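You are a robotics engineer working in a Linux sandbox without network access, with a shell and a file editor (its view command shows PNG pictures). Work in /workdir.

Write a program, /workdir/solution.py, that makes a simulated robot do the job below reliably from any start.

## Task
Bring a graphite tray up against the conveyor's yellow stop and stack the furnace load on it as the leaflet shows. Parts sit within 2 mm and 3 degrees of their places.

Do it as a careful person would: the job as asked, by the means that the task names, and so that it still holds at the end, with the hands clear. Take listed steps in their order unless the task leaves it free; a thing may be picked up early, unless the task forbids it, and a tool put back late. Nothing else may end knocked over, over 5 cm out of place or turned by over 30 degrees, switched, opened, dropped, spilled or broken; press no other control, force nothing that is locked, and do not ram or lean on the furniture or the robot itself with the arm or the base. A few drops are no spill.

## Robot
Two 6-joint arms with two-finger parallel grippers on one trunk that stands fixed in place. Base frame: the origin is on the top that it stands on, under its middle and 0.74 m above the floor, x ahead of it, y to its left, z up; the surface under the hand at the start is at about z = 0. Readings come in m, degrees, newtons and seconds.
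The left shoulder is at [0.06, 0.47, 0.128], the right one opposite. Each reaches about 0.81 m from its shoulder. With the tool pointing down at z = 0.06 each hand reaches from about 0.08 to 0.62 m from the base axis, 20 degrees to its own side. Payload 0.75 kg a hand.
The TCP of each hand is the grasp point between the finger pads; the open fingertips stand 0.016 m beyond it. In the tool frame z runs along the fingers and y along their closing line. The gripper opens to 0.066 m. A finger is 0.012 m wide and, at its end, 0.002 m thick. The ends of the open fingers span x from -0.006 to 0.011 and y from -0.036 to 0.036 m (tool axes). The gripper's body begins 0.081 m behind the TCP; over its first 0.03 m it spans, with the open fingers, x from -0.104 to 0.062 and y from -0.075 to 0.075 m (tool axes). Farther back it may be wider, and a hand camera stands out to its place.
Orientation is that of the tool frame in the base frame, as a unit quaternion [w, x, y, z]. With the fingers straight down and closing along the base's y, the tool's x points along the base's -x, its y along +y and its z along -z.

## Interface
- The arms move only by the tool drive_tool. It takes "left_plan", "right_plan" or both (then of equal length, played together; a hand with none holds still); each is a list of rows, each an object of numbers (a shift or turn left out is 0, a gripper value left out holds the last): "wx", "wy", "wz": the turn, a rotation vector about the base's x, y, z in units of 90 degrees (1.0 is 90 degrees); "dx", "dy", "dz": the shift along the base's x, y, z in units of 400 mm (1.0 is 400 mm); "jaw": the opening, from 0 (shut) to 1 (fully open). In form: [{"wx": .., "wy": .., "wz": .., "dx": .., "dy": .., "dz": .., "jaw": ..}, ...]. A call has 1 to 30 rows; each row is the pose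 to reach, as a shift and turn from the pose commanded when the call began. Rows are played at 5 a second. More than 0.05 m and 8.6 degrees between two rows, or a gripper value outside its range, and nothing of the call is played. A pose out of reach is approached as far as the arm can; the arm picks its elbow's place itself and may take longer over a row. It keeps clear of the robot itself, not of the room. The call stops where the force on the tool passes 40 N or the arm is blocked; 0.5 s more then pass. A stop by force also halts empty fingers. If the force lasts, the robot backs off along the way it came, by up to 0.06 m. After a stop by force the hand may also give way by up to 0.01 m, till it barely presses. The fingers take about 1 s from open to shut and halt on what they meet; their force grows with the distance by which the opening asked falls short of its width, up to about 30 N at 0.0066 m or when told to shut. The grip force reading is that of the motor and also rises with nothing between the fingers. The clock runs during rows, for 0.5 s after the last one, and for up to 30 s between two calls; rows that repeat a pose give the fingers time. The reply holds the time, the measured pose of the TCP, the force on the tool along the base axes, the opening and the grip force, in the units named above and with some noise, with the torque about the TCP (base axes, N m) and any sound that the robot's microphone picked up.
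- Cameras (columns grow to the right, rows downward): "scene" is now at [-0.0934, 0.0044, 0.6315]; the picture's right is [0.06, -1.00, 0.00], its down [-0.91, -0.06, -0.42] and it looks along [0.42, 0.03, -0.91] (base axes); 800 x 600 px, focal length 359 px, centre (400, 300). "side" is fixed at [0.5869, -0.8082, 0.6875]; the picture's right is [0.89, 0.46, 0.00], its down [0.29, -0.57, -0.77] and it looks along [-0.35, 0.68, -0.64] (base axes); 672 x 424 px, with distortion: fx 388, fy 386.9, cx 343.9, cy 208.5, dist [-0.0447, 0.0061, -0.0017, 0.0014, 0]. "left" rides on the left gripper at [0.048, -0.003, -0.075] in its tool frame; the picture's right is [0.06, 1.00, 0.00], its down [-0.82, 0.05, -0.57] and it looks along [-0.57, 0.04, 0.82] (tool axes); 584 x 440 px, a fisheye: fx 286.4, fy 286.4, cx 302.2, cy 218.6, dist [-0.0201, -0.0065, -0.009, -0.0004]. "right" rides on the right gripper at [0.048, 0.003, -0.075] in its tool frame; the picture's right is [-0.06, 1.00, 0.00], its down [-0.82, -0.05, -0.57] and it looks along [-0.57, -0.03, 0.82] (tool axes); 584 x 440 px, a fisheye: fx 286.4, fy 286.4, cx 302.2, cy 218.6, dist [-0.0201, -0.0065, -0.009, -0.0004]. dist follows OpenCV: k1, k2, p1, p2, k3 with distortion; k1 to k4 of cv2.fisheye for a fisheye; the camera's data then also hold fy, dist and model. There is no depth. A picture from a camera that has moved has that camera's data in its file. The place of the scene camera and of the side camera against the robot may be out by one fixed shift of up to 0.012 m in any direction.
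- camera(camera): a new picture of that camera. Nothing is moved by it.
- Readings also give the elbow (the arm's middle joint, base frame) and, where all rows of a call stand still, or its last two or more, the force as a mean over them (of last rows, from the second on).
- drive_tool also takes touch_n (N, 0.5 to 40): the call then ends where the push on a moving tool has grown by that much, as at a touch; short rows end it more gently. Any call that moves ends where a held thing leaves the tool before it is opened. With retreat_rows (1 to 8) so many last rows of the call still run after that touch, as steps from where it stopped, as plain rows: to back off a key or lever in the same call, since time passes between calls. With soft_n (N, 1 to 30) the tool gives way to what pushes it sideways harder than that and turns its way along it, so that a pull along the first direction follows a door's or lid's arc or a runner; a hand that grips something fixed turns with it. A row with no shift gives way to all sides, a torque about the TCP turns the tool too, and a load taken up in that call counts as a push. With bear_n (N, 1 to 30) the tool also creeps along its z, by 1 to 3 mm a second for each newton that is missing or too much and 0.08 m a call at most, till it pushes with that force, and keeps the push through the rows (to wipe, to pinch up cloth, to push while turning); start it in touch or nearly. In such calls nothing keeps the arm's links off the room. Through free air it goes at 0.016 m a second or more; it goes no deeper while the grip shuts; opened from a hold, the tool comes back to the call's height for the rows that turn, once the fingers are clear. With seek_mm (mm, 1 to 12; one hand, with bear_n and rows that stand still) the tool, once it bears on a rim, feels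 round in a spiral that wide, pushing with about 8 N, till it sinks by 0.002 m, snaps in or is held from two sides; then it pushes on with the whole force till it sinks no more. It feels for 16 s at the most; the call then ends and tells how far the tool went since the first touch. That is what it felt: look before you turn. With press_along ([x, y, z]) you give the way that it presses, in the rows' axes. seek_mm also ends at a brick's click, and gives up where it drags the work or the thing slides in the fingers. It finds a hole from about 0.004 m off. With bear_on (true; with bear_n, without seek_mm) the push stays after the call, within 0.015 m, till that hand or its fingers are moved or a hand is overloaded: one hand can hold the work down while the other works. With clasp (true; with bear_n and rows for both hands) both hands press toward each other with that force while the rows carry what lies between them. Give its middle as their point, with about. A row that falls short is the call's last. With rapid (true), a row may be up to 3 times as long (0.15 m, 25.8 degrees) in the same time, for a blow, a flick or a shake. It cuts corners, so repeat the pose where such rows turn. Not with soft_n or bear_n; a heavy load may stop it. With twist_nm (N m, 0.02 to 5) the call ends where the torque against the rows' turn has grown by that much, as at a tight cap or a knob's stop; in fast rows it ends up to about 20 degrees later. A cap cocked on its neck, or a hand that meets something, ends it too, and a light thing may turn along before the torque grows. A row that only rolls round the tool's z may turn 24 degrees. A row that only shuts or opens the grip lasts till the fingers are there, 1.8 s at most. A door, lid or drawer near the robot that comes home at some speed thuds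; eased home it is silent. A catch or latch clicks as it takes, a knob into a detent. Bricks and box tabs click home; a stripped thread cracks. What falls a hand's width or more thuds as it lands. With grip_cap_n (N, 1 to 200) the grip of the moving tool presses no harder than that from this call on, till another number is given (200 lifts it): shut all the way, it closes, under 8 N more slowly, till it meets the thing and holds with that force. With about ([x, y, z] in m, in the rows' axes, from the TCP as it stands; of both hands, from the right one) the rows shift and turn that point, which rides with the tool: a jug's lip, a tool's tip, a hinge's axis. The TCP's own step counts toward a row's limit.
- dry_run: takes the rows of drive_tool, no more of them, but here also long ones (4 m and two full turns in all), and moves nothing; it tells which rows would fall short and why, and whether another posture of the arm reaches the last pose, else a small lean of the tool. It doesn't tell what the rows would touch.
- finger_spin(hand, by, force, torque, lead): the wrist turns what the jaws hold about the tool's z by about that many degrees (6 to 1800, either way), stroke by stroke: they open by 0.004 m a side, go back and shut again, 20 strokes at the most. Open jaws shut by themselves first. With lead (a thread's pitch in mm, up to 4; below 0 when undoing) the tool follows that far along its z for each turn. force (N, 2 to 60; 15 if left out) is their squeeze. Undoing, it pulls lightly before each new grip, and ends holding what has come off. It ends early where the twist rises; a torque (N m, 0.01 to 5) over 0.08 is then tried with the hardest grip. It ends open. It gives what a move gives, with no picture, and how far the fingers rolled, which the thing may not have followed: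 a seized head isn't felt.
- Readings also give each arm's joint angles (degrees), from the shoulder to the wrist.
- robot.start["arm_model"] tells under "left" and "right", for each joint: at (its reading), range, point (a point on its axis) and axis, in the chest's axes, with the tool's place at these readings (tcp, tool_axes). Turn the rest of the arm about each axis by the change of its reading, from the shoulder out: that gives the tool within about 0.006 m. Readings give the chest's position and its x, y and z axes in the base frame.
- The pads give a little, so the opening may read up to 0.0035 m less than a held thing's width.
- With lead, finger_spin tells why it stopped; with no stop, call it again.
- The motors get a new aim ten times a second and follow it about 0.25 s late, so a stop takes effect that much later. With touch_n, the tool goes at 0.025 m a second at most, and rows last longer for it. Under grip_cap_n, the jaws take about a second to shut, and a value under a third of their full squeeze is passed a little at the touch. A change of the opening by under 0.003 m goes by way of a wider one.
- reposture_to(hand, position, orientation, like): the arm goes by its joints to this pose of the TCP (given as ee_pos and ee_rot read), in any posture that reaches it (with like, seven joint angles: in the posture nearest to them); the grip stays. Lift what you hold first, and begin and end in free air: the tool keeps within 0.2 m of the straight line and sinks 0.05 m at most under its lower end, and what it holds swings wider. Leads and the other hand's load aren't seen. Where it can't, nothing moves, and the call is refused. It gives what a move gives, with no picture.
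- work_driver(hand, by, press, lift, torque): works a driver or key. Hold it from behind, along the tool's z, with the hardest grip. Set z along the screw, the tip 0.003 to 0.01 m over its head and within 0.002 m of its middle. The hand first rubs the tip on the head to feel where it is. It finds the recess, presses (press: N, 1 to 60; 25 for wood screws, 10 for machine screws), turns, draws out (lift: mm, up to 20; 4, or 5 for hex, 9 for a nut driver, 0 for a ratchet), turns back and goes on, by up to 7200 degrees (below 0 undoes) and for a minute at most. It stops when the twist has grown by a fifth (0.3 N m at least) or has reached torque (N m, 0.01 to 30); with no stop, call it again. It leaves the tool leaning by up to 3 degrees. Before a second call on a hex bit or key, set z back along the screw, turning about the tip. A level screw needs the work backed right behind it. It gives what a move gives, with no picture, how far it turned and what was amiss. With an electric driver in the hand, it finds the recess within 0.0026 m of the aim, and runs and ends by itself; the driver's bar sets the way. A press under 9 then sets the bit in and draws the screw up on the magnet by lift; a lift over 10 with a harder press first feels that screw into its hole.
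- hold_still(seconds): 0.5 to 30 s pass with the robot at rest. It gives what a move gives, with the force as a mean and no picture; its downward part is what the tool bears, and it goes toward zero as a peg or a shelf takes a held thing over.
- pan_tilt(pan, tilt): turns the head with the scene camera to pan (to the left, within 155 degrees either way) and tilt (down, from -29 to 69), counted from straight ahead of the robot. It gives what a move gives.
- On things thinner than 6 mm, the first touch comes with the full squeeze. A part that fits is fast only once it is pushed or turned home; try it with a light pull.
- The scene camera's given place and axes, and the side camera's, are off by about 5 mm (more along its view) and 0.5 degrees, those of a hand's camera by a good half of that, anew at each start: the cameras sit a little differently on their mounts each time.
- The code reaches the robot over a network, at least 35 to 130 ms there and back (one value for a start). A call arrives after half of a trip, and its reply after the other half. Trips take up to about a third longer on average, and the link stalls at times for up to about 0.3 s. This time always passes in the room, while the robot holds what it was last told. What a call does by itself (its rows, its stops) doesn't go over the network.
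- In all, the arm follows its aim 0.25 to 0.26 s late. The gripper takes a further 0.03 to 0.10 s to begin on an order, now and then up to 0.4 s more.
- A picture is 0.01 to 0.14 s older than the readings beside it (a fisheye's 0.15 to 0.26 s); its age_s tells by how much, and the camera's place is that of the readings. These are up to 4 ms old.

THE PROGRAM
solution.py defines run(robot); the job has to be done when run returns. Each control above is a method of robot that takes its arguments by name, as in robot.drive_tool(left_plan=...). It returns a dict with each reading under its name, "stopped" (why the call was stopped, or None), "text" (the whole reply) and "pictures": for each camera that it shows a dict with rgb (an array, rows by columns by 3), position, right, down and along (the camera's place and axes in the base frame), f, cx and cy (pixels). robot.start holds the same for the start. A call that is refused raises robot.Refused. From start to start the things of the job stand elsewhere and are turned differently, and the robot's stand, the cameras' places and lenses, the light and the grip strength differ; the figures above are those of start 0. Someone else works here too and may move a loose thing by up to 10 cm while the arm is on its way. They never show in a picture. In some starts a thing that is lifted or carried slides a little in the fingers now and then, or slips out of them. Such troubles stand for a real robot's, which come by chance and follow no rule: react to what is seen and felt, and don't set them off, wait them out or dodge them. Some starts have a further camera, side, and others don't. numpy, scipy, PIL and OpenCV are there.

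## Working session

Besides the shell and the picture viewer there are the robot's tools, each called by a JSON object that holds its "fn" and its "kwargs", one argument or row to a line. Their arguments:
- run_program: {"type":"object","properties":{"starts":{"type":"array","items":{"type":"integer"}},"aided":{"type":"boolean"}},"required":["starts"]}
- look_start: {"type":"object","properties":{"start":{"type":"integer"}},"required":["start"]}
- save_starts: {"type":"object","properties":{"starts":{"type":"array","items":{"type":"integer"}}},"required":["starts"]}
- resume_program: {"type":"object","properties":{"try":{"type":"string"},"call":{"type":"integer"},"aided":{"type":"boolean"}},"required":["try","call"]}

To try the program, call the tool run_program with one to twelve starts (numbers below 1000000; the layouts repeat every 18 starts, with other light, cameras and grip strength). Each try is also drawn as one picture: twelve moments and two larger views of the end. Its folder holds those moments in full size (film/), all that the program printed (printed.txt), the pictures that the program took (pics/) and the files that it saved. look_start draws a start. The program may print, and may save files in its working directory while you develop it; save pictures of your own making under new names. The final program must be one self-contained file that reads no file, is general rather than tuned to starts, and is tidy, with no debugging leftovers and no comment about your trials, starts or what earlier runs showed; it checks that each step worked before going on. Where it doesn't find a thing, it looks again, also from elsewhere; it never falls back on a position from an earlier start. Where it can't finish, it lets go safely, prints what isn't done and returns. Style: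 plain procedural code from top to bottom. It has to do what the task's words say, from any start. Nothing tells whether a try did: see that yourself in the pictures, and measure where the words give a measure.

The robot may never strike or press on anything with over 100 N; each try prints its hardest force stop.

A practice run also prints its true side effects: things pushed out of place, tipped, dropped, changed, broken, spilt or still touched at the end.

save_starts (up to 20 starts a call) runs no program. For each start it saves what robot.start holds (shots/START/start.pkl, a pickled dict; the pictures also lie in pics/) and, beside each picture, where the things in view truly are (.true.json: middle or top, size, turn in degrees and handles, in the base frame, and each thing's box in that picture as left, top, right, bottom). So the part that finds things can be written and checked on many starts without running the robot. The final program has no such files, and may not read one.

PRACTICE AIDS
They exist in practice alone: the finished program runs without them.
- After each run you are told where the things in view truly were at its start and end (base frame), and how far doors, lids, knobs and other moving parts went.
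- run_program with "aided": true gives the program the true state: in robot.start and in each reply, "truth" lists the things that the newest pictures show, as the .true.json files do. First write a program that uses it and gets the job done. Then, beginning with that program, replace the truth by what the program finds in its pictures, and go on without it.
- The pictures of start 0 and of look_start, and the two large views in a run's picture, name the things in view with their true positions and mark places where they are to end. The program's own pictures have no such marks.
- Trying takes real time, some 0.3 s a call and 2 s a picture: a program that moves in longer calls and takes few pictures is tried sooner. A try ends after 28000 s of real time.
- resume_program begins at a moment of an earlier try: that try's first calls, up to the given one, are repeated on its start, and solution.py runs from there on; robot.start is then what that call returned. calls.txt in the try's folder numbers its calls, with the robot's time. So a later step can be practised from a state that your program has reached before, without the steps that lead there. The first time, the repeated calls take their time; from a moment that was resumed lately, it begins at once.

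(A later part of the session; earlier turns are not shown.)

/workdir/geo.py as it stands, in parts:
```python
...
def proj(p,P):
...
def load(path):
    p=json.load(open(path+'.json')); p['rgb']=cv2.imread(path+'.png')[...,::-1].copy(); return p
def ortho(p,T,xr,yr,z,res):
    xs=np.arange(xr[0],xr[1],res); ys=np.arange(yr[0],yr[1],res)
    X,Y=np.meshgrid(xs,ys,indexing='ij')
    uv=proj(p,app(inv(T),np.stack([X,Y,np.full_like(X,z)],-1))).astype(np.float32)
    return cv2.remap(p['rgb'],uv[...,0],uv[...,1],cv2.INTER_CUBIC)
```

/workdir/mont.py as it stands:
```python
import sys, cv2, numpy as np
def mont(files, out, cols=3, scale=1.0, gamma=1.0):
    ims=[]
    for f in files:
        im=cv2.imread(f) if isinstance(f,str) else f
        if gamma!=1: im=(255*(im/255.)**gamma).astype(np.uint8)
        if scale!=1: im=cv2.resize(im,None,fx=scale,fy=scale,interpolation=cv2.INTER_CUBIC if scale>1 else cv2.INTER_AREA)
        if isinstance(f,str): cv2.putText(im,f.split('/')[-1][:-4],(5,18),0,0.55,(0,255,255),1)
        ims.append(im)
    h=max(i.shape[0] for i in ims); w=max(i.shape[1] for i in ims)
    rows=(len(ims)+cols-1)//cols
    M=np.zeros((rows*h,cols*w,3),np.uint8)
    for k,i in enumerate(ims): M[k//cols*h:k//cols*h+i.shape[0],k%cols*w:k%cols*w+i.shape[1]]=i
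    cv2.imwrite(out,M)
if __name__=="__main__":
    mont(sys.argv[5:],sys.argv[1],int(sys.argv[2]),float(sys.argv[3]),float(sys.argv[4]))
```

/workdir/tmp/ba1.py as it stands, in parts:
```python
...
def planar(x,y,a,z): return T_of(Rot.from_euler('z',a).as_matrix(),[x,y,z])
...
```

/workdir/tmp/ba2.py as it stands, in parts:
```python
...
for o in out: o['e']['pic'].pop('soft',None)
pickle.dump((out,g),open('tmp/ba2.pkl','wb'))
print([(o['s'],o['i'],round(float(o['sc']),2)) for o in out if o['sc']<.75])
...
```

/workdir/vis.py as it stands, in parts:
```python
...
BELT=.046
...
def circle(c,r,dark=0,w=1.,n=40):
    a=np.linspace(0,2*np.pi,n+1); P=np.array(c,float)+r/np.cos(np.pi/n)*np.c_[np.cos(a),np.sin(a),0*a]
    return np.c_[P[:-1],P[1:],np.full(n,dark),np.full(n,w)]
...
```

View /workdir/tmp/a.png

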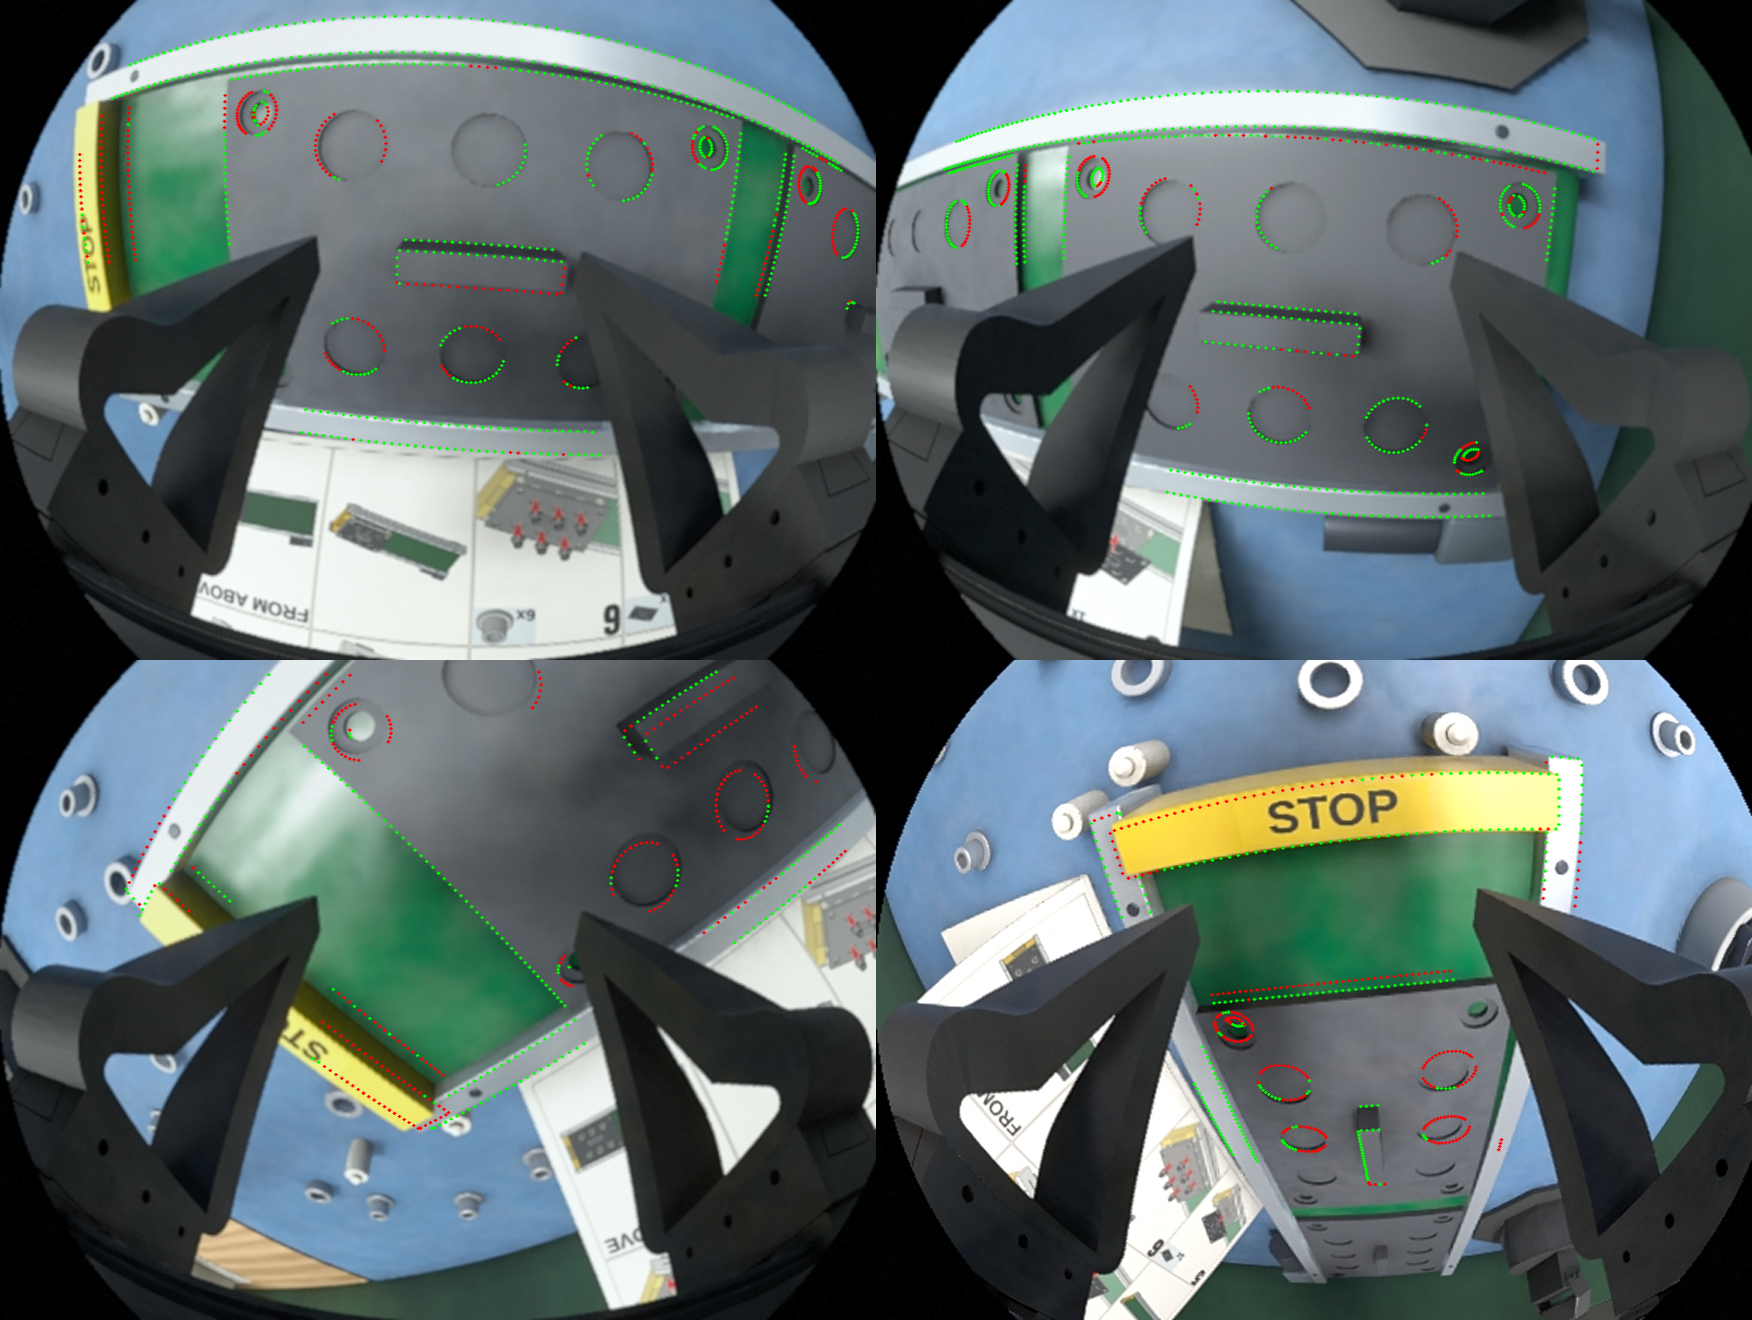

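```bash
cd /workdir; sleep 45; cat /tmp/bash_jobs.1000/43fba945e5eb/stdout | tail -2; cat > tmp/rad.py <<'EOF'
import sys; sys.path.insert(0,'.'); sys.path.insert(0,'tmp')
import ba1
from ba1 import *
out,g=pickle.load(open('tmp/ba2.pkl','rb'))
trays=[planar(g['t1x'],g['t1y'],g['t1a'],BELT+g['th']),planar(g['t2x'],g['t2y'],g['t2a'],BELT+g['th'])]
C=[]
for o in out:
    if o['sc']<.75: continue
    for t in trays:
        Tc=inv(t)@o['T']
        for kind,cs in (('p',[(sx*g['px'],sy*g['py']) for sx in(-1,1) for sy in(-1,0,1)]),('s',[(sx*g['hx'],sy*g['hy']) for sx in(-1,1) for sy in(-1,1)])):
            for c in cs:
                uv=proj(o['e']['pic'],app(inv(Tc),[*c,0])); d=np.linalg.norm(Tc[:3,3]-[*c,0])
                if 35<uv[1]<125 and 150<uv[0]<450: C.append((d,kind,c,o,Tc))
C.sort(key=lambda c:c[0]); ims=[]
for kind in 'ps':
    for d,k,c,o,Tc in [c for c in C if c[1]==kind][:4]:
        R=.02 if k=='p' else .014; res=R/210
        im=ortho(o['e']['pic'],Tc,(c[0]-R,c[0]+R),(c[1]-R,c[1]+R),0,res)[...,::-1].astype(np.float32)
        m=np.median(im); im=np.clip((im-m)*3+140,0,255).astype(np.uint8).copy()
        for r in ((.015,.016,.017) if k=='p' else (.005,.006,.010,.011,.012)):
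            for a in np.arange(0,360,15): cv2.circle(im,(int(round(210+r/res*np.cos(np.radians(a)))),int(round(210+r/res*np.sin(np.radians(a))))),1,(0,0,255),-1)
        cv2.putText(im,str(np.round((Tc[:3,3]-[*c,0])*1000)),(5,15),0,.5,(0,255,255)); ims.append(im[:420,:420])
mont(ims,'tmp/b.png',4)
EOF
python3 tmp/rad.py
```

```text
9 84 0.876 {'hx': 65.8, 'hy': 103.86, 'px': 47.81, 'py': 57.92, 'rp': 15.66, 'dp': 2.65, 'rs': 10.46, 'ds': 2.57, 'rh': 5.7, 'th': 6.68, 'bx': 6.57, 'by': 34.45, 'bh': 19.15, 'ri': 88.62, 'ro': 105.69, 'rz': 55.28, 'r0': -29.39, 'r1': 636.64, 'sw': 88.01, 'st': 23.71, 'sz': 67.37, 'tw': 86.77, 't1x': 300.18, 't1y': 115.0, 't1a': 17.28, 't2x': 300.41, 't2y': 397.61, 't2a': -10.39, 'ly': -92.77}
[(0, 13, 0.52), (0, 18, 0.39), (0, 19, 0.26), (2, 18, 0.29), (2, 22, 0.33), (7, 18, 0.32)]
```

View /workdir/tmp/b.png

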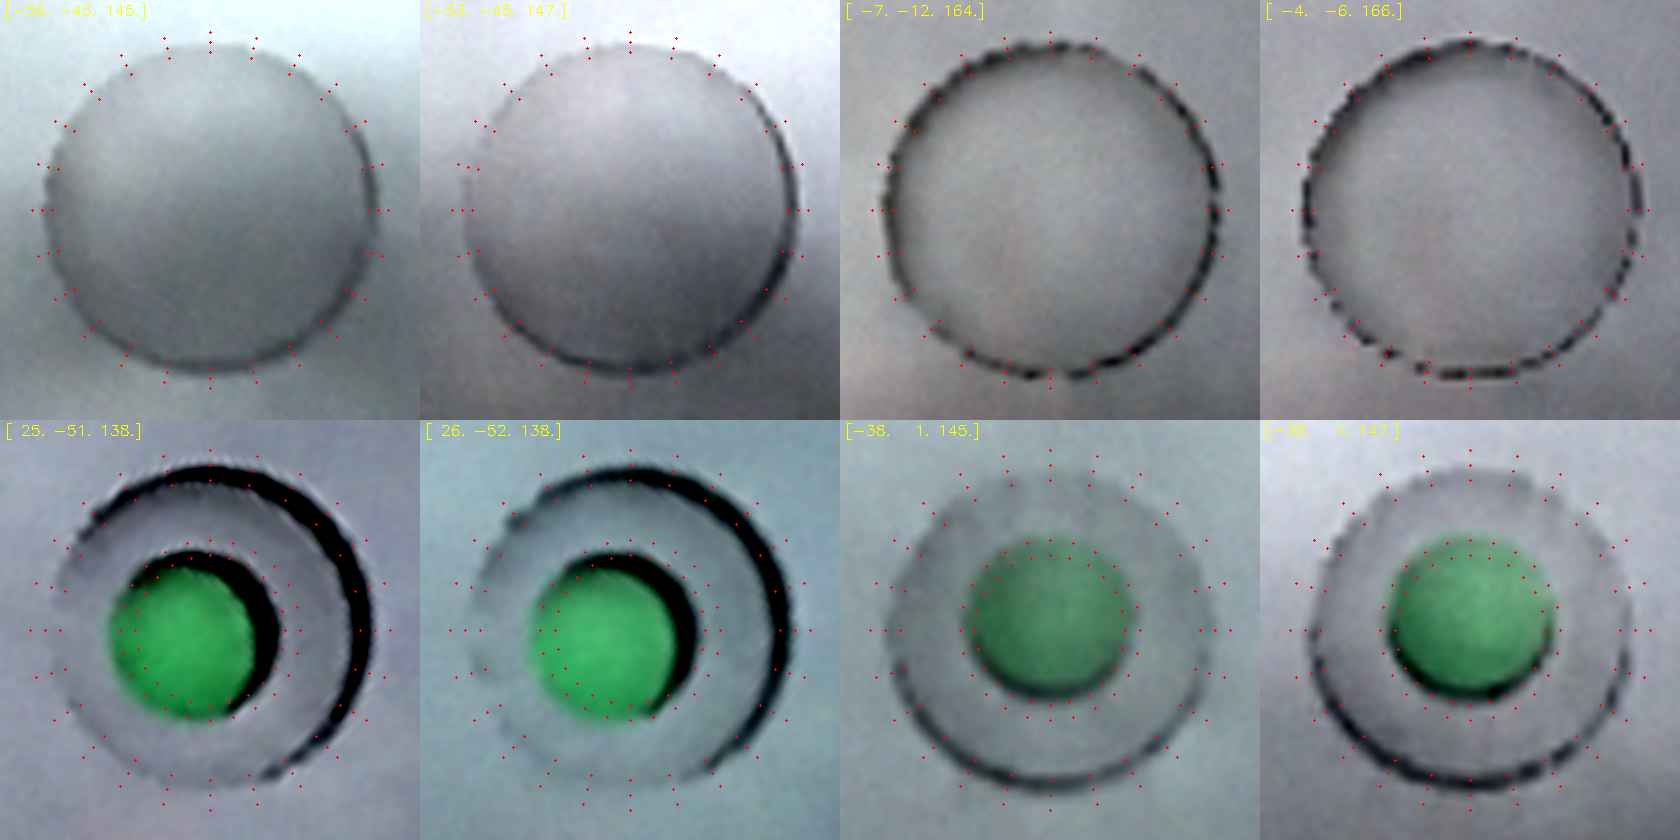

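```bash
cd /workdir; ls; ls runs tmp; cat geo.py kin.py devlib.py
```

```text
__pycache__
devlib.py
geo.py
kin.py
mont.py
pics
runs
shots
solution.py
start0
tmp
vis.py
runs:
002_start8
003_start0
004_start0
004_start2
004_start7
005_start0
005_start1
005_start3

tmp:
a.png
b.png
ba0.py
ba1.pkl
ba1.py
ba2.pkl
ba2.py
fing.py
hue.py
leaf.png
m0.png
m1.png
m2.png
rad.py
import numpy as np, cv2, json, pickle
from scipy.spatial.transform import Rotation as Rot
from scipy.optimize import least_squares
def T_of(R,p):
    T=np.eye(4); T[:3,:3]=R; T[:3,3]=p; return T
def inv(T):
    return T_of(T[:3,:3].T,-T[:3,:3].T@T[:3,3])
def exp6(v):
    return T_of(Rot.from_rotvec(v[3:]).as_matrix(),v[:3])
def log6(T):
    return np.r_[T[:3,3],Rot.from_matrix(T[:3,:3]).as_rotvec()]
def app(T,P): return np.asarray(P,float)@T[:3,:3].T+T[:3,3]
def camT(p):
    R=np.array([p['right'],p['down'],p['along']],float).T
    U,_,V=np.linalg.svd(R)
    return T_of(U@V,np.array(p['position'],float))
def proj(p,P):
    x,y,z=P[...,0],P[...,1],P[...,2]
    if p.get('model')=='fisheye':
        r=np.hypot(x,y)+1e-12; th=np.arctan2(r,z); k=p['dist']; t2=th*th
        s=th*(1+t2*(k[0]+t2*(k[1]+t2*(k[2]+t2*k[3]))))/r
        return np.stack([p['f']*x*s+p['cx'],p.get('fy',p['f'])*y*s+p['cy']],-1)
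    a,b=x/z,y/z
    if p.get('dist') is not None:
        k1,k2,p1,p2,k3=p['dist']; r2=a*a+b*b; g=1+r2*(k1+r2*(k2+r2*k3))
        a,b=a*g+2*p1*a*b+p2*(r2+2*a*a),b*g+p1*(r2+2*b*b)+2*p2*a*b
    return np.stack([p['f']*a+p['cx'],p.get('fy',p['f'])*b+p['cy']],-1)
def ray(p,uv):
    uv=np.asarray(uv,float)
    a=(uv[...,0]-p['cx'])/p['f']; b=(uv[...,1]-p['cy'])/p.get('fy',p['f'])
    if p.get('model')=='fisheye':
        d=np.hypot(a,b)+1e-12; th=d.copy(); k=p['dist']
        for _ in range(10):
            t2=th*th; th=d/(1+t2*(k[0]+t2*(k[1]+t2*(k[2]+t2*k[3]))))
        return np.stack([a/d*np.sin(th),b/d*np.sin(th),np.cos(th)],-1)
    v=np.stack([a,b,np.ones_like(a)],-1); return v/np.linalg.norm(v,axis=-1,keepdims=True)
def load(path):
    p=json.load(open(path+'.json')); p['rgb']=cv2.imread(path+'.png')[...,::-1].copy(); return p
def ortho(p,T,xr,yr,z,res):
    xs=np.arange(xr[0],xr[1],res); ys=np.arange(yr[0],yr[1],res)
    X,Y=np.meshgrid(xs,ys,indexing='ij')
    uv=proj(p,app(inv(T),np.stack([X,Y,np.full_like(X,z)],-1))).astype(np.float32)
    return cv2.remap(p['rgb'],uv[...,0],uv[...,1],cv2.INTER_CUBIC)
import numpy as np
from geo import *
J=[0,1,3,4,5,6]
class Arm:
    def __init__(s,start,h):
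        m=start['arm_model'][h]; c=np.array([0,0,0.128])
        s.q0=np.radians(np.array(m['at'])[J]); s.pt=np.array(m['point'])[J]+c
        a=np.array(m['axis'])[J]; s.ax=a/np.linalg.norm(a,axis=1,keepdims=True)
        U,_,V=np.linalg.svd(np.array(m['tool_axes']).T)
        s.T0=T_of(U@V,np.array(m['tcp'])+c); s.h=h
    def fk(s,q,jac=False):
        T=np.eye(4); pts=[];axs=[]
        for i in range(6):
            pts.append(app(T,s.pt[i])); axs.append(T[:3,:3]@s.ax[i])
            R=cv2.Rodrigues(s.ax[i]*(q[i]-s.q0[i]))[0]
            T=T@T_of(R,s.pt[i]-R@s.pt[i])
        T=T@s.T0
        if not jac: return T
        pts=np.array(pts);axs=np.array(axs)
        return T,np.vstack([np.cross(axs,T[:3,3]-pts).T,axs.T]),pts,axs
    def ik(s,T,q):
        q=np.array(q,float)
        for _ in range(30):
            F,Jm,_,_=s.fk(q,True)
            e=np.r_[T[:3,3]-F[:3,3],Rot.from_matrix(T[:3,:3]@F[:3,:3].T).as_rotvec()]
            if np.abs(e).max()<1e-7: break
            d=np.linalg.solve(Jm.T@Jm+1e-6*np.eye(6),Jm.T@e); q+=d/max(1,np.abs(d).max()/0.3)
        return q
    def readq(s,r): return np.radians(np.array(r[s.h+'_joint angles'])[J])
def readT(r,h):
    q=r[h+'_ee_rot']; return T_of(Rot.from_quat([q[1],q[2],q[3],q[0]]).as_matrix(),r[h+'_ee_pos'])
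import numpy as np, os, sys, pickle, time
from scipy.spatial.transform import Rotation as Rot
def pose(r, h):
    q = r[h + "_ee_rot"]
    return np.array(r[h + "_ee_pos"], float), Rot.from_quat([q[1], q[2], q[3], q[0]])
def down(yaw=0, tilt=0, roll=0):
    return Rot.from_euler("z", yaw, degrees=True) * Rot.from_euler("y", 180 - tilt, degrees=True)* Rot.from_euler("x", roll, degrees=True)
class Dev:
    def __init__(s, robot):
        s.robot=robot; s.r=robot.start; s.log=[]; s.cmd={h:pose(s.r,h) for h in ("left","right")}
        s.log.append(dict(kind='start',r={k:v for k,v in s.r.items() if k!='pictures'}))
    def rel(s,h,d,w=(0,0,0),jaw=None,hold=1,step=0.03,tag=None,**kw):
        d=np.array(d,float); w=np.array(w,float)
        n = int(max(1, np.ceil(np.linalg.norm(d) / step), np.ceil(np.linalg.norm(w) / 7)))
        rows = []
        for i in list(range(1, n + 1)) + [n] * hold:
            f = i / n
            row = dict(zip(("dx", "dy", "dz", "wx", "wy", "wz"), map(float, np.r_[d * f / 0.4, w * f / 90])))
            if jaw is not None: row["jaw"] = jaw
            rows.append(row)
        s.r = r = s.robot.drive_tool(**{h + "_plan": rows}, **kw)
        p,R=s.cmd[h]; s.cmd[h]=(p+d,Rot.from_rotvec(w,degrees=True)*R)
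        s.log.append(dict(kind='move',h=h,tag=tag,cmd=(s.cmd[h][0],s.cmd[h][1].as_matrix()),r=r,kw=kw))
        return r
    def go(s,h,p,R,**kw):
        p0,R0=pose(s.r,h)
        return s.rel(h,np.array(p)-p0,(R*R0.inv()).as_rotvec(degrees=True),**kw)
    def goc(s,h,p,R,**kw):
        p0,R0=s.cmd[h]
        return s.rel(h,np.array(p)-p0,(R*R0.inv()).as_rotvec(degrees=True),**kw)
    def pic(s,c,tag=None):
        r=s.robot.camera(camera=c)
        s.log.append(dict(kind='pic',h=c,tag=tag,pic=r['pictures'][c],r={k:v for k,v in s.r.items() if k!='pictures'},truth=r.get('truth')))
        return r['pictures'][c]
    def save(s): pickle.dump(s.log,open('log.pkl','wb'))
```

```bash
cd /workdir; cat vis.py; cat tmp/ba1.py; cat solution.py
```

```text
import numpy as np, cv2
from scipy.spatial import ConvexHull
from geo import *
G=dict(hx=.0666,hy=.105,px=.0488,py=.059,rp=.016,dp=.0015,rs=.0108,ds=.002,rh=.0055,th=.008,bx=.007,by=.034,bh=.019,
       ri=.089,ro=.106,rz=.058,r0=-.028,r1=.63,sw=.089,st=.022,sz=.070,tw=.085)
BELT=.046
def line(a,b,dark=0,w=1.,step=.003,n=None):
    a,b=np.array(a,float),np.array(b,float)
    P=np.linspace(a,b,(n or max(1,int(round(np.linalg.norm(b-a)/step))))+1)
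    return np.c_[P[:-1],P[1:],np.full(len(P)-1,dark),np.full(len(P)-1,w)]
def circle(c,r,dark=0,w=1.,n=40):
    a=np.linspace(0,2*np.pi,n+1); P=np.array(c,float)+r/np.cos(np.pi/n)*np.c_[np.cos(a),np.sin(a),0*a]
    return np.c_[P[:-1],P[1:],np.full(n,dark),np.full(n,w)]
def mid(E): return (E[:,:3]+E[:,3:6])/2
def facing(E,eye):
    """for anticlockwise outlines: the sine of the angle at which the outer wall is seen"""
    d=E[:,3:6]-E[:,:3]; n=np.c_[d[:,1],-d[:,0],0*d[:,0]]; v=eye-mid(E)
    return (n*v).sum(1)/np.linalg.norm(n,axis=1)/np.linalg.norm(v,axis=1)
def rect(x0,x1,y0,y1,z,ns,**k):
    c=[(x0,y0,z),(x1,y0,z),(x1,y1,z),(x0,y1,z)]
    return np.vstack([line(c[i],c[(i+1)%4],n=ns[i%2],**k) for i in range(4)])
def wt(E,w):
    E=E.copy(); E[:,7]*=w; return E
def moved(T,E): return np.c_[app(T,E[:,:3]),app(T,E[:,3:6]),E[:,6:]]
def hull(P): return np.unique(np.round(ConvexHull(P).equations,7),axis=0)
def box(x0,x1,y0,y1,z0,z1): return np.array([[-1,0,0,x0],[1,0,0,-x1],[0,-1,0,y0],[0,1,0,-y1],[0,0,-1,z0],[0,0,1,-z1]],float)
def put(T,S): return S@inv(T)
def hidden(eye,P,solids,grow):
    out=np.zeros(len(P),bool)
    for S in solids:
        a=P@S[:,:3].T+S[:,3]-grow; b=S[:,:3]@eye+S[:,3]-grow
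        with np.errstate(divide='ignore',invalid='ignore'): t=a/(a-b)
        enter=np.where(a>0,np.where(b>0,2,t),0).max(1); leave=np.where((a<=0)&(b>0),t,1).min(1)
        out|=enter<leave
    return out
def fingers(width):
    tip=[(x,y,.016) for x in(-.003,.006) for y in (0,.003)]+[(x,y,-.04) for x in (-.024,.017) for y in (.005,.027)]
    base=[(x,y,z) for x,z in ((-.028,-.055),(-.024,-.04),(.018,-.038),(.025,-.041),(.028,-.049),(.025,-.057),(.017,-.075),(-.02,-.085)) for y in (.006,.028)]
    return [hull((np.array(p)+[0,width/2,0])*[1,s,1]) for p in (tip,base) for s in (-1,1)]+[box(-.104,.02,-.075,.075,-.12,-.075)]
def tray_edges(eye,g=G):
    out=[]
    for c,r,d in [((sx*g['px'],sy*g['py']),g['rp'],g['dp']) for sx in(-1,1) for sy in(-1,0,1)]+[((sx*g['hx'],sy*g['hy']),g['rs'],g['ds']) for sx in(-1,1) for sy in(-1,1)]:
        E=circle((*c,-d/2),r,dark=1); f=facing(E,eye); dist=np.linalg.norm(eye-mid(E),axis=1)
        band=-f*d*286/dist
        out.append(wt(E,(band>.3)&(band<3)))
        out.append(wt(circle((*c,0),r),(band>=3)+.3*(band<-.3)))
        out.append(wt(circle((*c,-d),r),band>=3))
    for sx in(-1,1):
        for sy in(-1,1):
            c=(sx*g['hx'],sy*g['hy']); E=circle((*c,-g['ds']),g['rh'],n=24); f=facing(E,eye)
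            steep=np.hypot(*(eye[:2]-c))<eye[2]*1.0
            out.append(wt(E,(f>.15)*steep))
            out.append(wt(circle((*c,-g['th']),g['rh'],n=24),(f<-.2)*steep))
    for a,b in (((-.08,-.1225),(.08,-.1225)),((.08,.1225),(-.08,.1225))):
        E=line((*a,0),(*b,0),n=50); f=facing(E,eye); band=f*g['th']*286/np.linalg.norm(eye-mid(E),axis=1)
        out.append(wt(E,(band<0)|(band>3))); out.append(wt(line((*a,-g['th']),(*b,-g['th']),n=50),band>3))
    for a,b in (((g['tw'],-.118),(g['tw'],.118)),((-g['tw'],.118),(-g['tw'],-.118))):
        E=line((*a,0),(*b,0),n=70); out.append(wt(E,.3*(facing(E,eye)<0)*(np.abs(eye[0]-a[0])<.25*eye[2])))
    E=rect(-g['bx'],g['bx'],-g['by'],g['by'],g['bh'],(4,20)); f=facing(E,eye)
    out.append(wt(E,(f>.1)+.3*(f<0))); out.append(wt(rect(-g['bx'],g['bx'],-g['by'],g['by'],0,(4,20)),f>.1))
    return np.vstack(out)
def tray_solids(g=G): return [box(-g['bx'],g['bx'],-g['by'],g['by'],0,g['bh'])]
def line_edges(eye,g=G):
    out=[]
    for x0,x1 in ((-g['ro'],-g['ri']),(g['ri'],g['ro'])):
        out.append(rect(x0,x1,g['r0'],g['r1'],g['rz'],(4,150)))
    E=rect(-g['sw'],g['sw'],-g['st'],0,g['sz'],(50,6)); out.append(E)
    E=line((.085,0,BELT),(-.085,0,BELT),n=50); out.append(wt(E,facing(E,eye)>.05))
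    return np.vstack(out)
def line_solids(g=G):
    return [box(-g['ro'],-g['ri'],g['r0'],g['r1'],0,g['rz']),box(g['ri'],g['ro'],g['r0'],g['r1'],0,g['rz']),box(-g['sw'],g['sw'],-g['st'],0,0,g['sz'])]
def in_view(pic,uv,m=6):
    h,w=pic['rgb'].shape[:2]
    ok=(uv[:,0]>m)&(uv[:,0]<w-m)&(uv[:,1]>m)&(uv[:,1]<h-m)
    return ok&(np.hypot(uv[:,0]-pic['cx'],uv[:,1]-pic['cy'])<285-m) if pic.get('model')=='fisheye' else ok
def peaks(pic,uv,nrm,dark,reach,K=4):
    if 'soft' not in pic: pic['soft']=cv2.GaussianBlur(pic['rgb'].astype(np.float32),(0,0),.6)
    s=np.arange(-reach-2,reach+2.1,.5); tan=nrm[:,::-1]*[1,-1]
    prof=0
    for t in (-1.2,0,1.2):
        m=((uv+t*tan)[:,None]+s[None,:,None]*nrm[:,None]).astype(np.float32)
        prof=prof+cv2.remap(pic['soft'],m[...,0],m[...,1],cv2.INTER_CUBIC,borderMode=cv2.BORDER_REPLICATE)/3
    lum=prof.mean(2)
    step=np.sqrt(((prof[:,5:-3]-prof[:,3:-5])**2).mean(2))
    valley=np.minimum(lum[:,8:],lum[:,:-8])*.7+np.maximum(lum[:,8:],lum[:,:-8])*.3-lum[:,4:-4]
    r=np.where(dark[:,None]>0,valley,step); s=s[4:-4]
    a,b,c=r[:,:-2],r[:,1:-1],r[:,2:]
    top=(b>a)&(b>=c)&(b>0)
    off=s[1:-1]+.25*(a-c)/np.minimum(a-2*b+c,-1e-6)
    b=np.where(top,b,0); k=np.argsort(-b,1)[:,:K]
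    b=np.take_along_axis(b,k,1); off=np.take_along_axis(off,k,1)
    return off,b*b/(b*b+9)*np.sqrt(b/(b[:,:1]+1e-6))
def screen(pic,E):
    a,b=proj(pic,E[:,:3]),proj(pic,E[:,3:6]); d=b-a; l=np.linalg.norm(d,axis=1)+1e-9
    return proj(pic,mid(E)),d[:,::-1]*[1,-1]/l[:,None],l
def track(pic,E,place,x0,sigma,scales,reach=None):
    """place(x,P) -> camera-frame points"""
    x=np.array(x0,float); n=len(x); P=mid(E)
    Ec=np.c_[place(x,E[:,:3]),place(x,E[:,3:6])]
    uv,nrm,l=screen(pic,Ec)
    w0=E[:,7]*np.minimum(1,l/3)*in_view(pic,uv)
    off,st=peaks(pic,uv,nrm,E[:,6],reach or max(3,2.2*scales[0]))
    f=lambda x:((proj(pic,place(x,P))-uv)*nrm).sum(1)
    Jm=np.stack([(f(x+1e-5*e)-f(x))/1e-5 for e in np.eye(n)],1)
    for s in scales:
        for _ in range(3):
            d=off-f(x)[:,None]; k=st*np.exp(-d*d/(2*s*s)); tot=k.sum(1)
            w=w0*tot/(tot+.15)/max(s,1.)**2; e=(k*d).sum(1)/(tot+1e-9)
            H=Jm.T@(Jm*w[:,None]); 
            x=x+np.linalg.solve(H+np.diag(1/sigma**2),Jm.T@(w*e)-x/sigma**2)
    d=off-f(x)[:,None]; hit=(st*np.exp(-d*d/2)).max(1)
    return x,H,(w0*hit).sum()/(w0.sum()+1e-9),dict(uv=uv+f(x)[:,None]*nrm,nrm=nrm,w=w,e=e,w0=w0,hit=hit)
def draw(pic,info,scale=3,gamma=.8):
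    im=cv2.resize((255*(pic['rgb'][...,::-1]/255.)**gamma).astype(np.uint8),None,fx=scale,fy=scale,interpolation=cv2.INTER_CUBIC)
    for i in info if isinstance(info,list) else [info]:
        for u,w0,h in zip(i['uv'],i['w0'],i['hit']):
            if w0>0: cv2.circle(im,tuple(int(round((v+.5)*scale*4-2)) for v in u),4,(0,255,0) if h>.4 else (0,0,255),-1,cv2.LINE_AA,2)
    return im
def hues(pic,blur=1):
    r,g,b=cv2.GaussianBlur(pic['rgb'].astype(np.float32),(0,0),blur).transpose(2,0,1); t=r+g+b+30
    return np.stack([(np.minimum(r,g)-b)/t,(g-np.maximum(r,b))/t,(b-r)/t],-1)
import sys; sys.path.insert(0,'.')
from vis import *
from kin import *
from mont import mont
np.set_printoptions(suppress=True,precision=3,linewidth=200)
def planar(x,y,a,z): return T_of(Rot.from_euler('z',a).as_matrix(),[x,y,z])
TL=planar(.3,-.0855,0,0)
def scene_edges(T,Ttool,trays,g=G,keep=None):
    eye=T[:3,3]
    E=np.vstack([moved(TL,line_edges(app(inv(TL),eye),g))]+[moved(t,tray_edges(app(inv(t),eye),g)) for t in trays])
    if keep is not None: return E[keep]
    P=mid(E)
    ok=(E[:,7]>0)&(np.linalg.norm(P-eye,axis=1)<.33)&~hidden(eye,P,[put(TL,s) for s in line_solids(g)]+[put(t,s) for t in trays for s in tray_solids(g)],-.0003)&~hidden(eye,P,[put(Ttool,s) for s in fingers(W)],.004)
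    return E[ok],ok
def colour_points(trays):
    X,Y=np.meshgrid(np.arange(-.14,.141,.008),np.arange(-.06,.66,.008)); X=X.ravel();Y=Y.ravel()
    ax=np.abs(X); Z=np.zeros_like(X); C=np.zeros((len(X),3)); C[:,2]=1
    rail=(ax<G['ro'])&(Y>G['r0'])&(Y<G['r1']); Z[rail]=G['rz']; C[rail]=0
    belt=rail&(ax<G['ri'])&(Y>0); Z[belt]=BELT; C[belt]=[0,1,0]
    stop=(ax<G['sw'])&(Y>-G['st'])&(Y<=0); Z[stop]=G['sz']; C[stop]=[1,0,0]
    P=app(TL,np.c_[X,Y,Z])
    for t in trays:
        Q=app(inv(t),P); on=(np.abs(Q[:,0])<.086)&(np.abs(Q[:,1])<.1225); P[on,2]=t[2,3]; C[on]=0
    return P,C
def coarse(pic,T,Ttool,trays):
    H=hues(pic); M=np.stack([H[...,0]>.12,H[...,1]>.05,(H[...,2]>.11)&(H[...,1]<.02)],-1).astype(np.float32)
    P,C=colour_points(trays); eye=T[:3,3]
    ok=~hidden(eye,P,[put(TL,s) for s in line_solids()],-.001)&~hidden(eye,P,[put(Ttool,s) for s in fingers(W)],.004)&in_view(pic,proj(pic,app(inv(T),P)),15)&(np.linalg.norm(P-eye,axis=1)<.4)
    P,C=app(inv(T),P[ok]),C[ok]; x=np.zeros(6); sig=np.array([.008]*3+[.06]*3)
    for b in (20,10,5,2.5):
        Mb=cv2.GaussianBlur(M,(0,0),b)
        from scipy.ndimage import map_coordinates
        uv=proj(pic,app(exp6(x),P)); D=np.exp(-((uv[:,None]-uv[None])**2).sum(2)/(2*b*b)); A=np.linalg.norm(P,axis=1)**-3; Cb=(D*A)@C/(D*A).sum(1)[:,None]
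        def res(x):
            uv=proj(pic,app(exp6(x),P))
            return np.r_[np.concatenate([map_coordinates(Mb[...,k],uv.T[::-1],order=1,mode='nearest')-Cb[:,k] for k in range(3)]),x/sig*.5]
        x=least_squares(res,x,x_scale=sig,diff_step=None,max_nfev=15,loss='soft_l1',f_scale=.3).x
    return T@inv(exp6(x))
def fine(pic,T,Ttool0,T0,trays,g=G,sched=([5,3,2,1.3],[2,1.3,.8])):
    for sc in sched:
        Ttool=T@inv(T0)@Ttool0
        E,keep=scene_edges(T,Ttool,trays,g); Ti=inv(T)
        x,H,sc_,info=track(pic,E,lambda x,P:app(exp6(x)@Ti,P),np.zeros(6),np.array([.008]*3+[.05]*3),sc)
        T=T@inv(exp6(x))
    info['keep']=keep
    return T,sc_,info
if __name__=='__main__':
  out=[];ims=[]
  for s in (0,2,7):
    L=pickle.load(open(f'runs/004_start{s}/log.pkl','rb'))
    trays=[planar(.3,.115,np.radians(1),BELT+G['th']),planar(.3,.398,np.radians(-1),BELT+G['th'])]
    for i,e in enumerate([e for e in L if e['kind']=='pic']):
        if i<5: continue
        pic=e['pic']; h=e['h']; W=e['r'][h+'_grip_width']; T0=camT(pic); Tt=readT(e['r'],h)
        T=coarse(pic,T0,Tt,trays)
        T,sc,info=fine(pic,T,Tt,T0,trays)
        d=log6(inv(T0)@T); print(s,i,h,np.round(d[:3]*1000,1),np.round(np.degrees(d[3:]),2),round(sc,2),int(info['w0'].sum()))
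        out.append(dict(s=s,i=i,e=e,T=T,sc=sc))
        if s==2 and i in (5,13,19,26): ims.append(draw(pic,info,1.5))
  pickle.dump(out,open('tmp/ba1.pkl','wb')); mont(ims,'tmp/a.png',2)
import sys; sys.path.insert(0,'/workdir')
from devlib import *
from kin import *
def run(robot):
    D=Dev(robot); rng=np.random.default_rng(0); out=[]
    def play(h,Ts,**kw):
        p0,R0=D.cmd[h]; rows=[]
        for T in Ts:
            w=(Rot.from_matrix(T[:3,:3])*R0.inv()).as_rotvec(degrees=True)
            rows.append(dict(zip(("dx", "dy", "dz", "wx", "wy", "wz"), map(float, np.r_[(T[:3,3]-p0) / 0.4, w / 90]))))
        D.r=robot.drive_tool(**{h+'_plan':rows},**kw); D.cmd[h]=(Ts[-1][:3,3].copy(),Rot.from_matrix(Ts[-1][:3,:3]))
        return D.r
    D.goc('right',[0.3,-0.4,0.25],down())
    idx=int(round(robot.start['pictures']['scene']['f']))%2
    plan=[('left',[0.25,0.1,0.11],-30),('right',[0.34,-0.05,0.11],40)] if idx else [('left',[0.35,0.05,0.11],-30),('right',[0.25,-0.08,0.11],40)]
    for h,p,yaw in plan:
        A=Arm(robot.start,h)
        D.goc(h,np.array(p)+[0,0,0.03],down(yaw))
        dl=np.radians([1.2,1.2,2.0,1.5,2,1.5])
        for prof in ('vert','j3','j6','j12','ease','dith2','dith1'):
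            es=[]
            for k in range(9):
                T=T_of(down(yaw).as_matrix(),np.array(p)+rng.uniform(-0.003,0.003,3)); q=A.ik(T,A.readq(D.r))
                Jm=A.fk(q,True)[1]; s=np.sign(Jm[2]); s[[0,3,5]]=1
                rnd=T_of(T[:3,:3],T[:3,3]+np.r_[rng.uniform(-0.012,0.012,2),0.03])
                up=lambda z:T_of(T[:3,:3],T[:3,3]+[0,0,z])
                if prof=='vert': Ts=[rnd,rnd,up(0.03),up(0.03)]+[up(z) for z in np.linspace(0.025,0,6)]
                elif prof[0]=='j': Ts=[rnd,rnd]+[A.fk(q+s*dl)]*2+[A.fk(q+s*dl*f) for f in np.linspace(1,0,int(prof[1:])+1)[1:]]
                elif prof=='ease': Ts=[rnd,rnd]+[A.fk(q+s*dl)]*2+[A.fk(q+s*dl*f) for f in (0.7,0.45,0.27,0.14,0.06,0.02,0)]
                elif prof=='dith2': Ts=[rnd,rnd]+[A.fk(q+s*dl*f*(-1)**i) for i,f in enumerate((0.8,0.6,0.5,0.42,0.35,0.29,0.23,0.17,0.11,0)) for _ in range(2)]
                else: Ts=[rnd,rnd]+[A.fk(q+s*dl*f*(-1)**i) for i,f in enumerate(np.linspace(0.7,0,20))]
                r=play(h,Ts+[Ts[-1]])
                Tm=readT(r,h); qm=A.ik(Tm,A.readq(r))
                es.append(np.r_[(Tm[:3,3]-T[:3,3])*1000,np.degrees(qm-q)]); out.append((h,p,prof,q,qm,T,Tm,r))
            es=np.array(es); print(h,p,prof.ljust(6),'mean',np.round(es.mean(0),2),'sd',np.round(es.std(0,ddof=1),2))
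        D.goc(h,[0.3,0.4 if h=='left' else -0.4,0.25],down())
    pickle.dump(out,open('out.pkl','wb'))
np.set_printoptions(suppress=True,linewidth=200)
```

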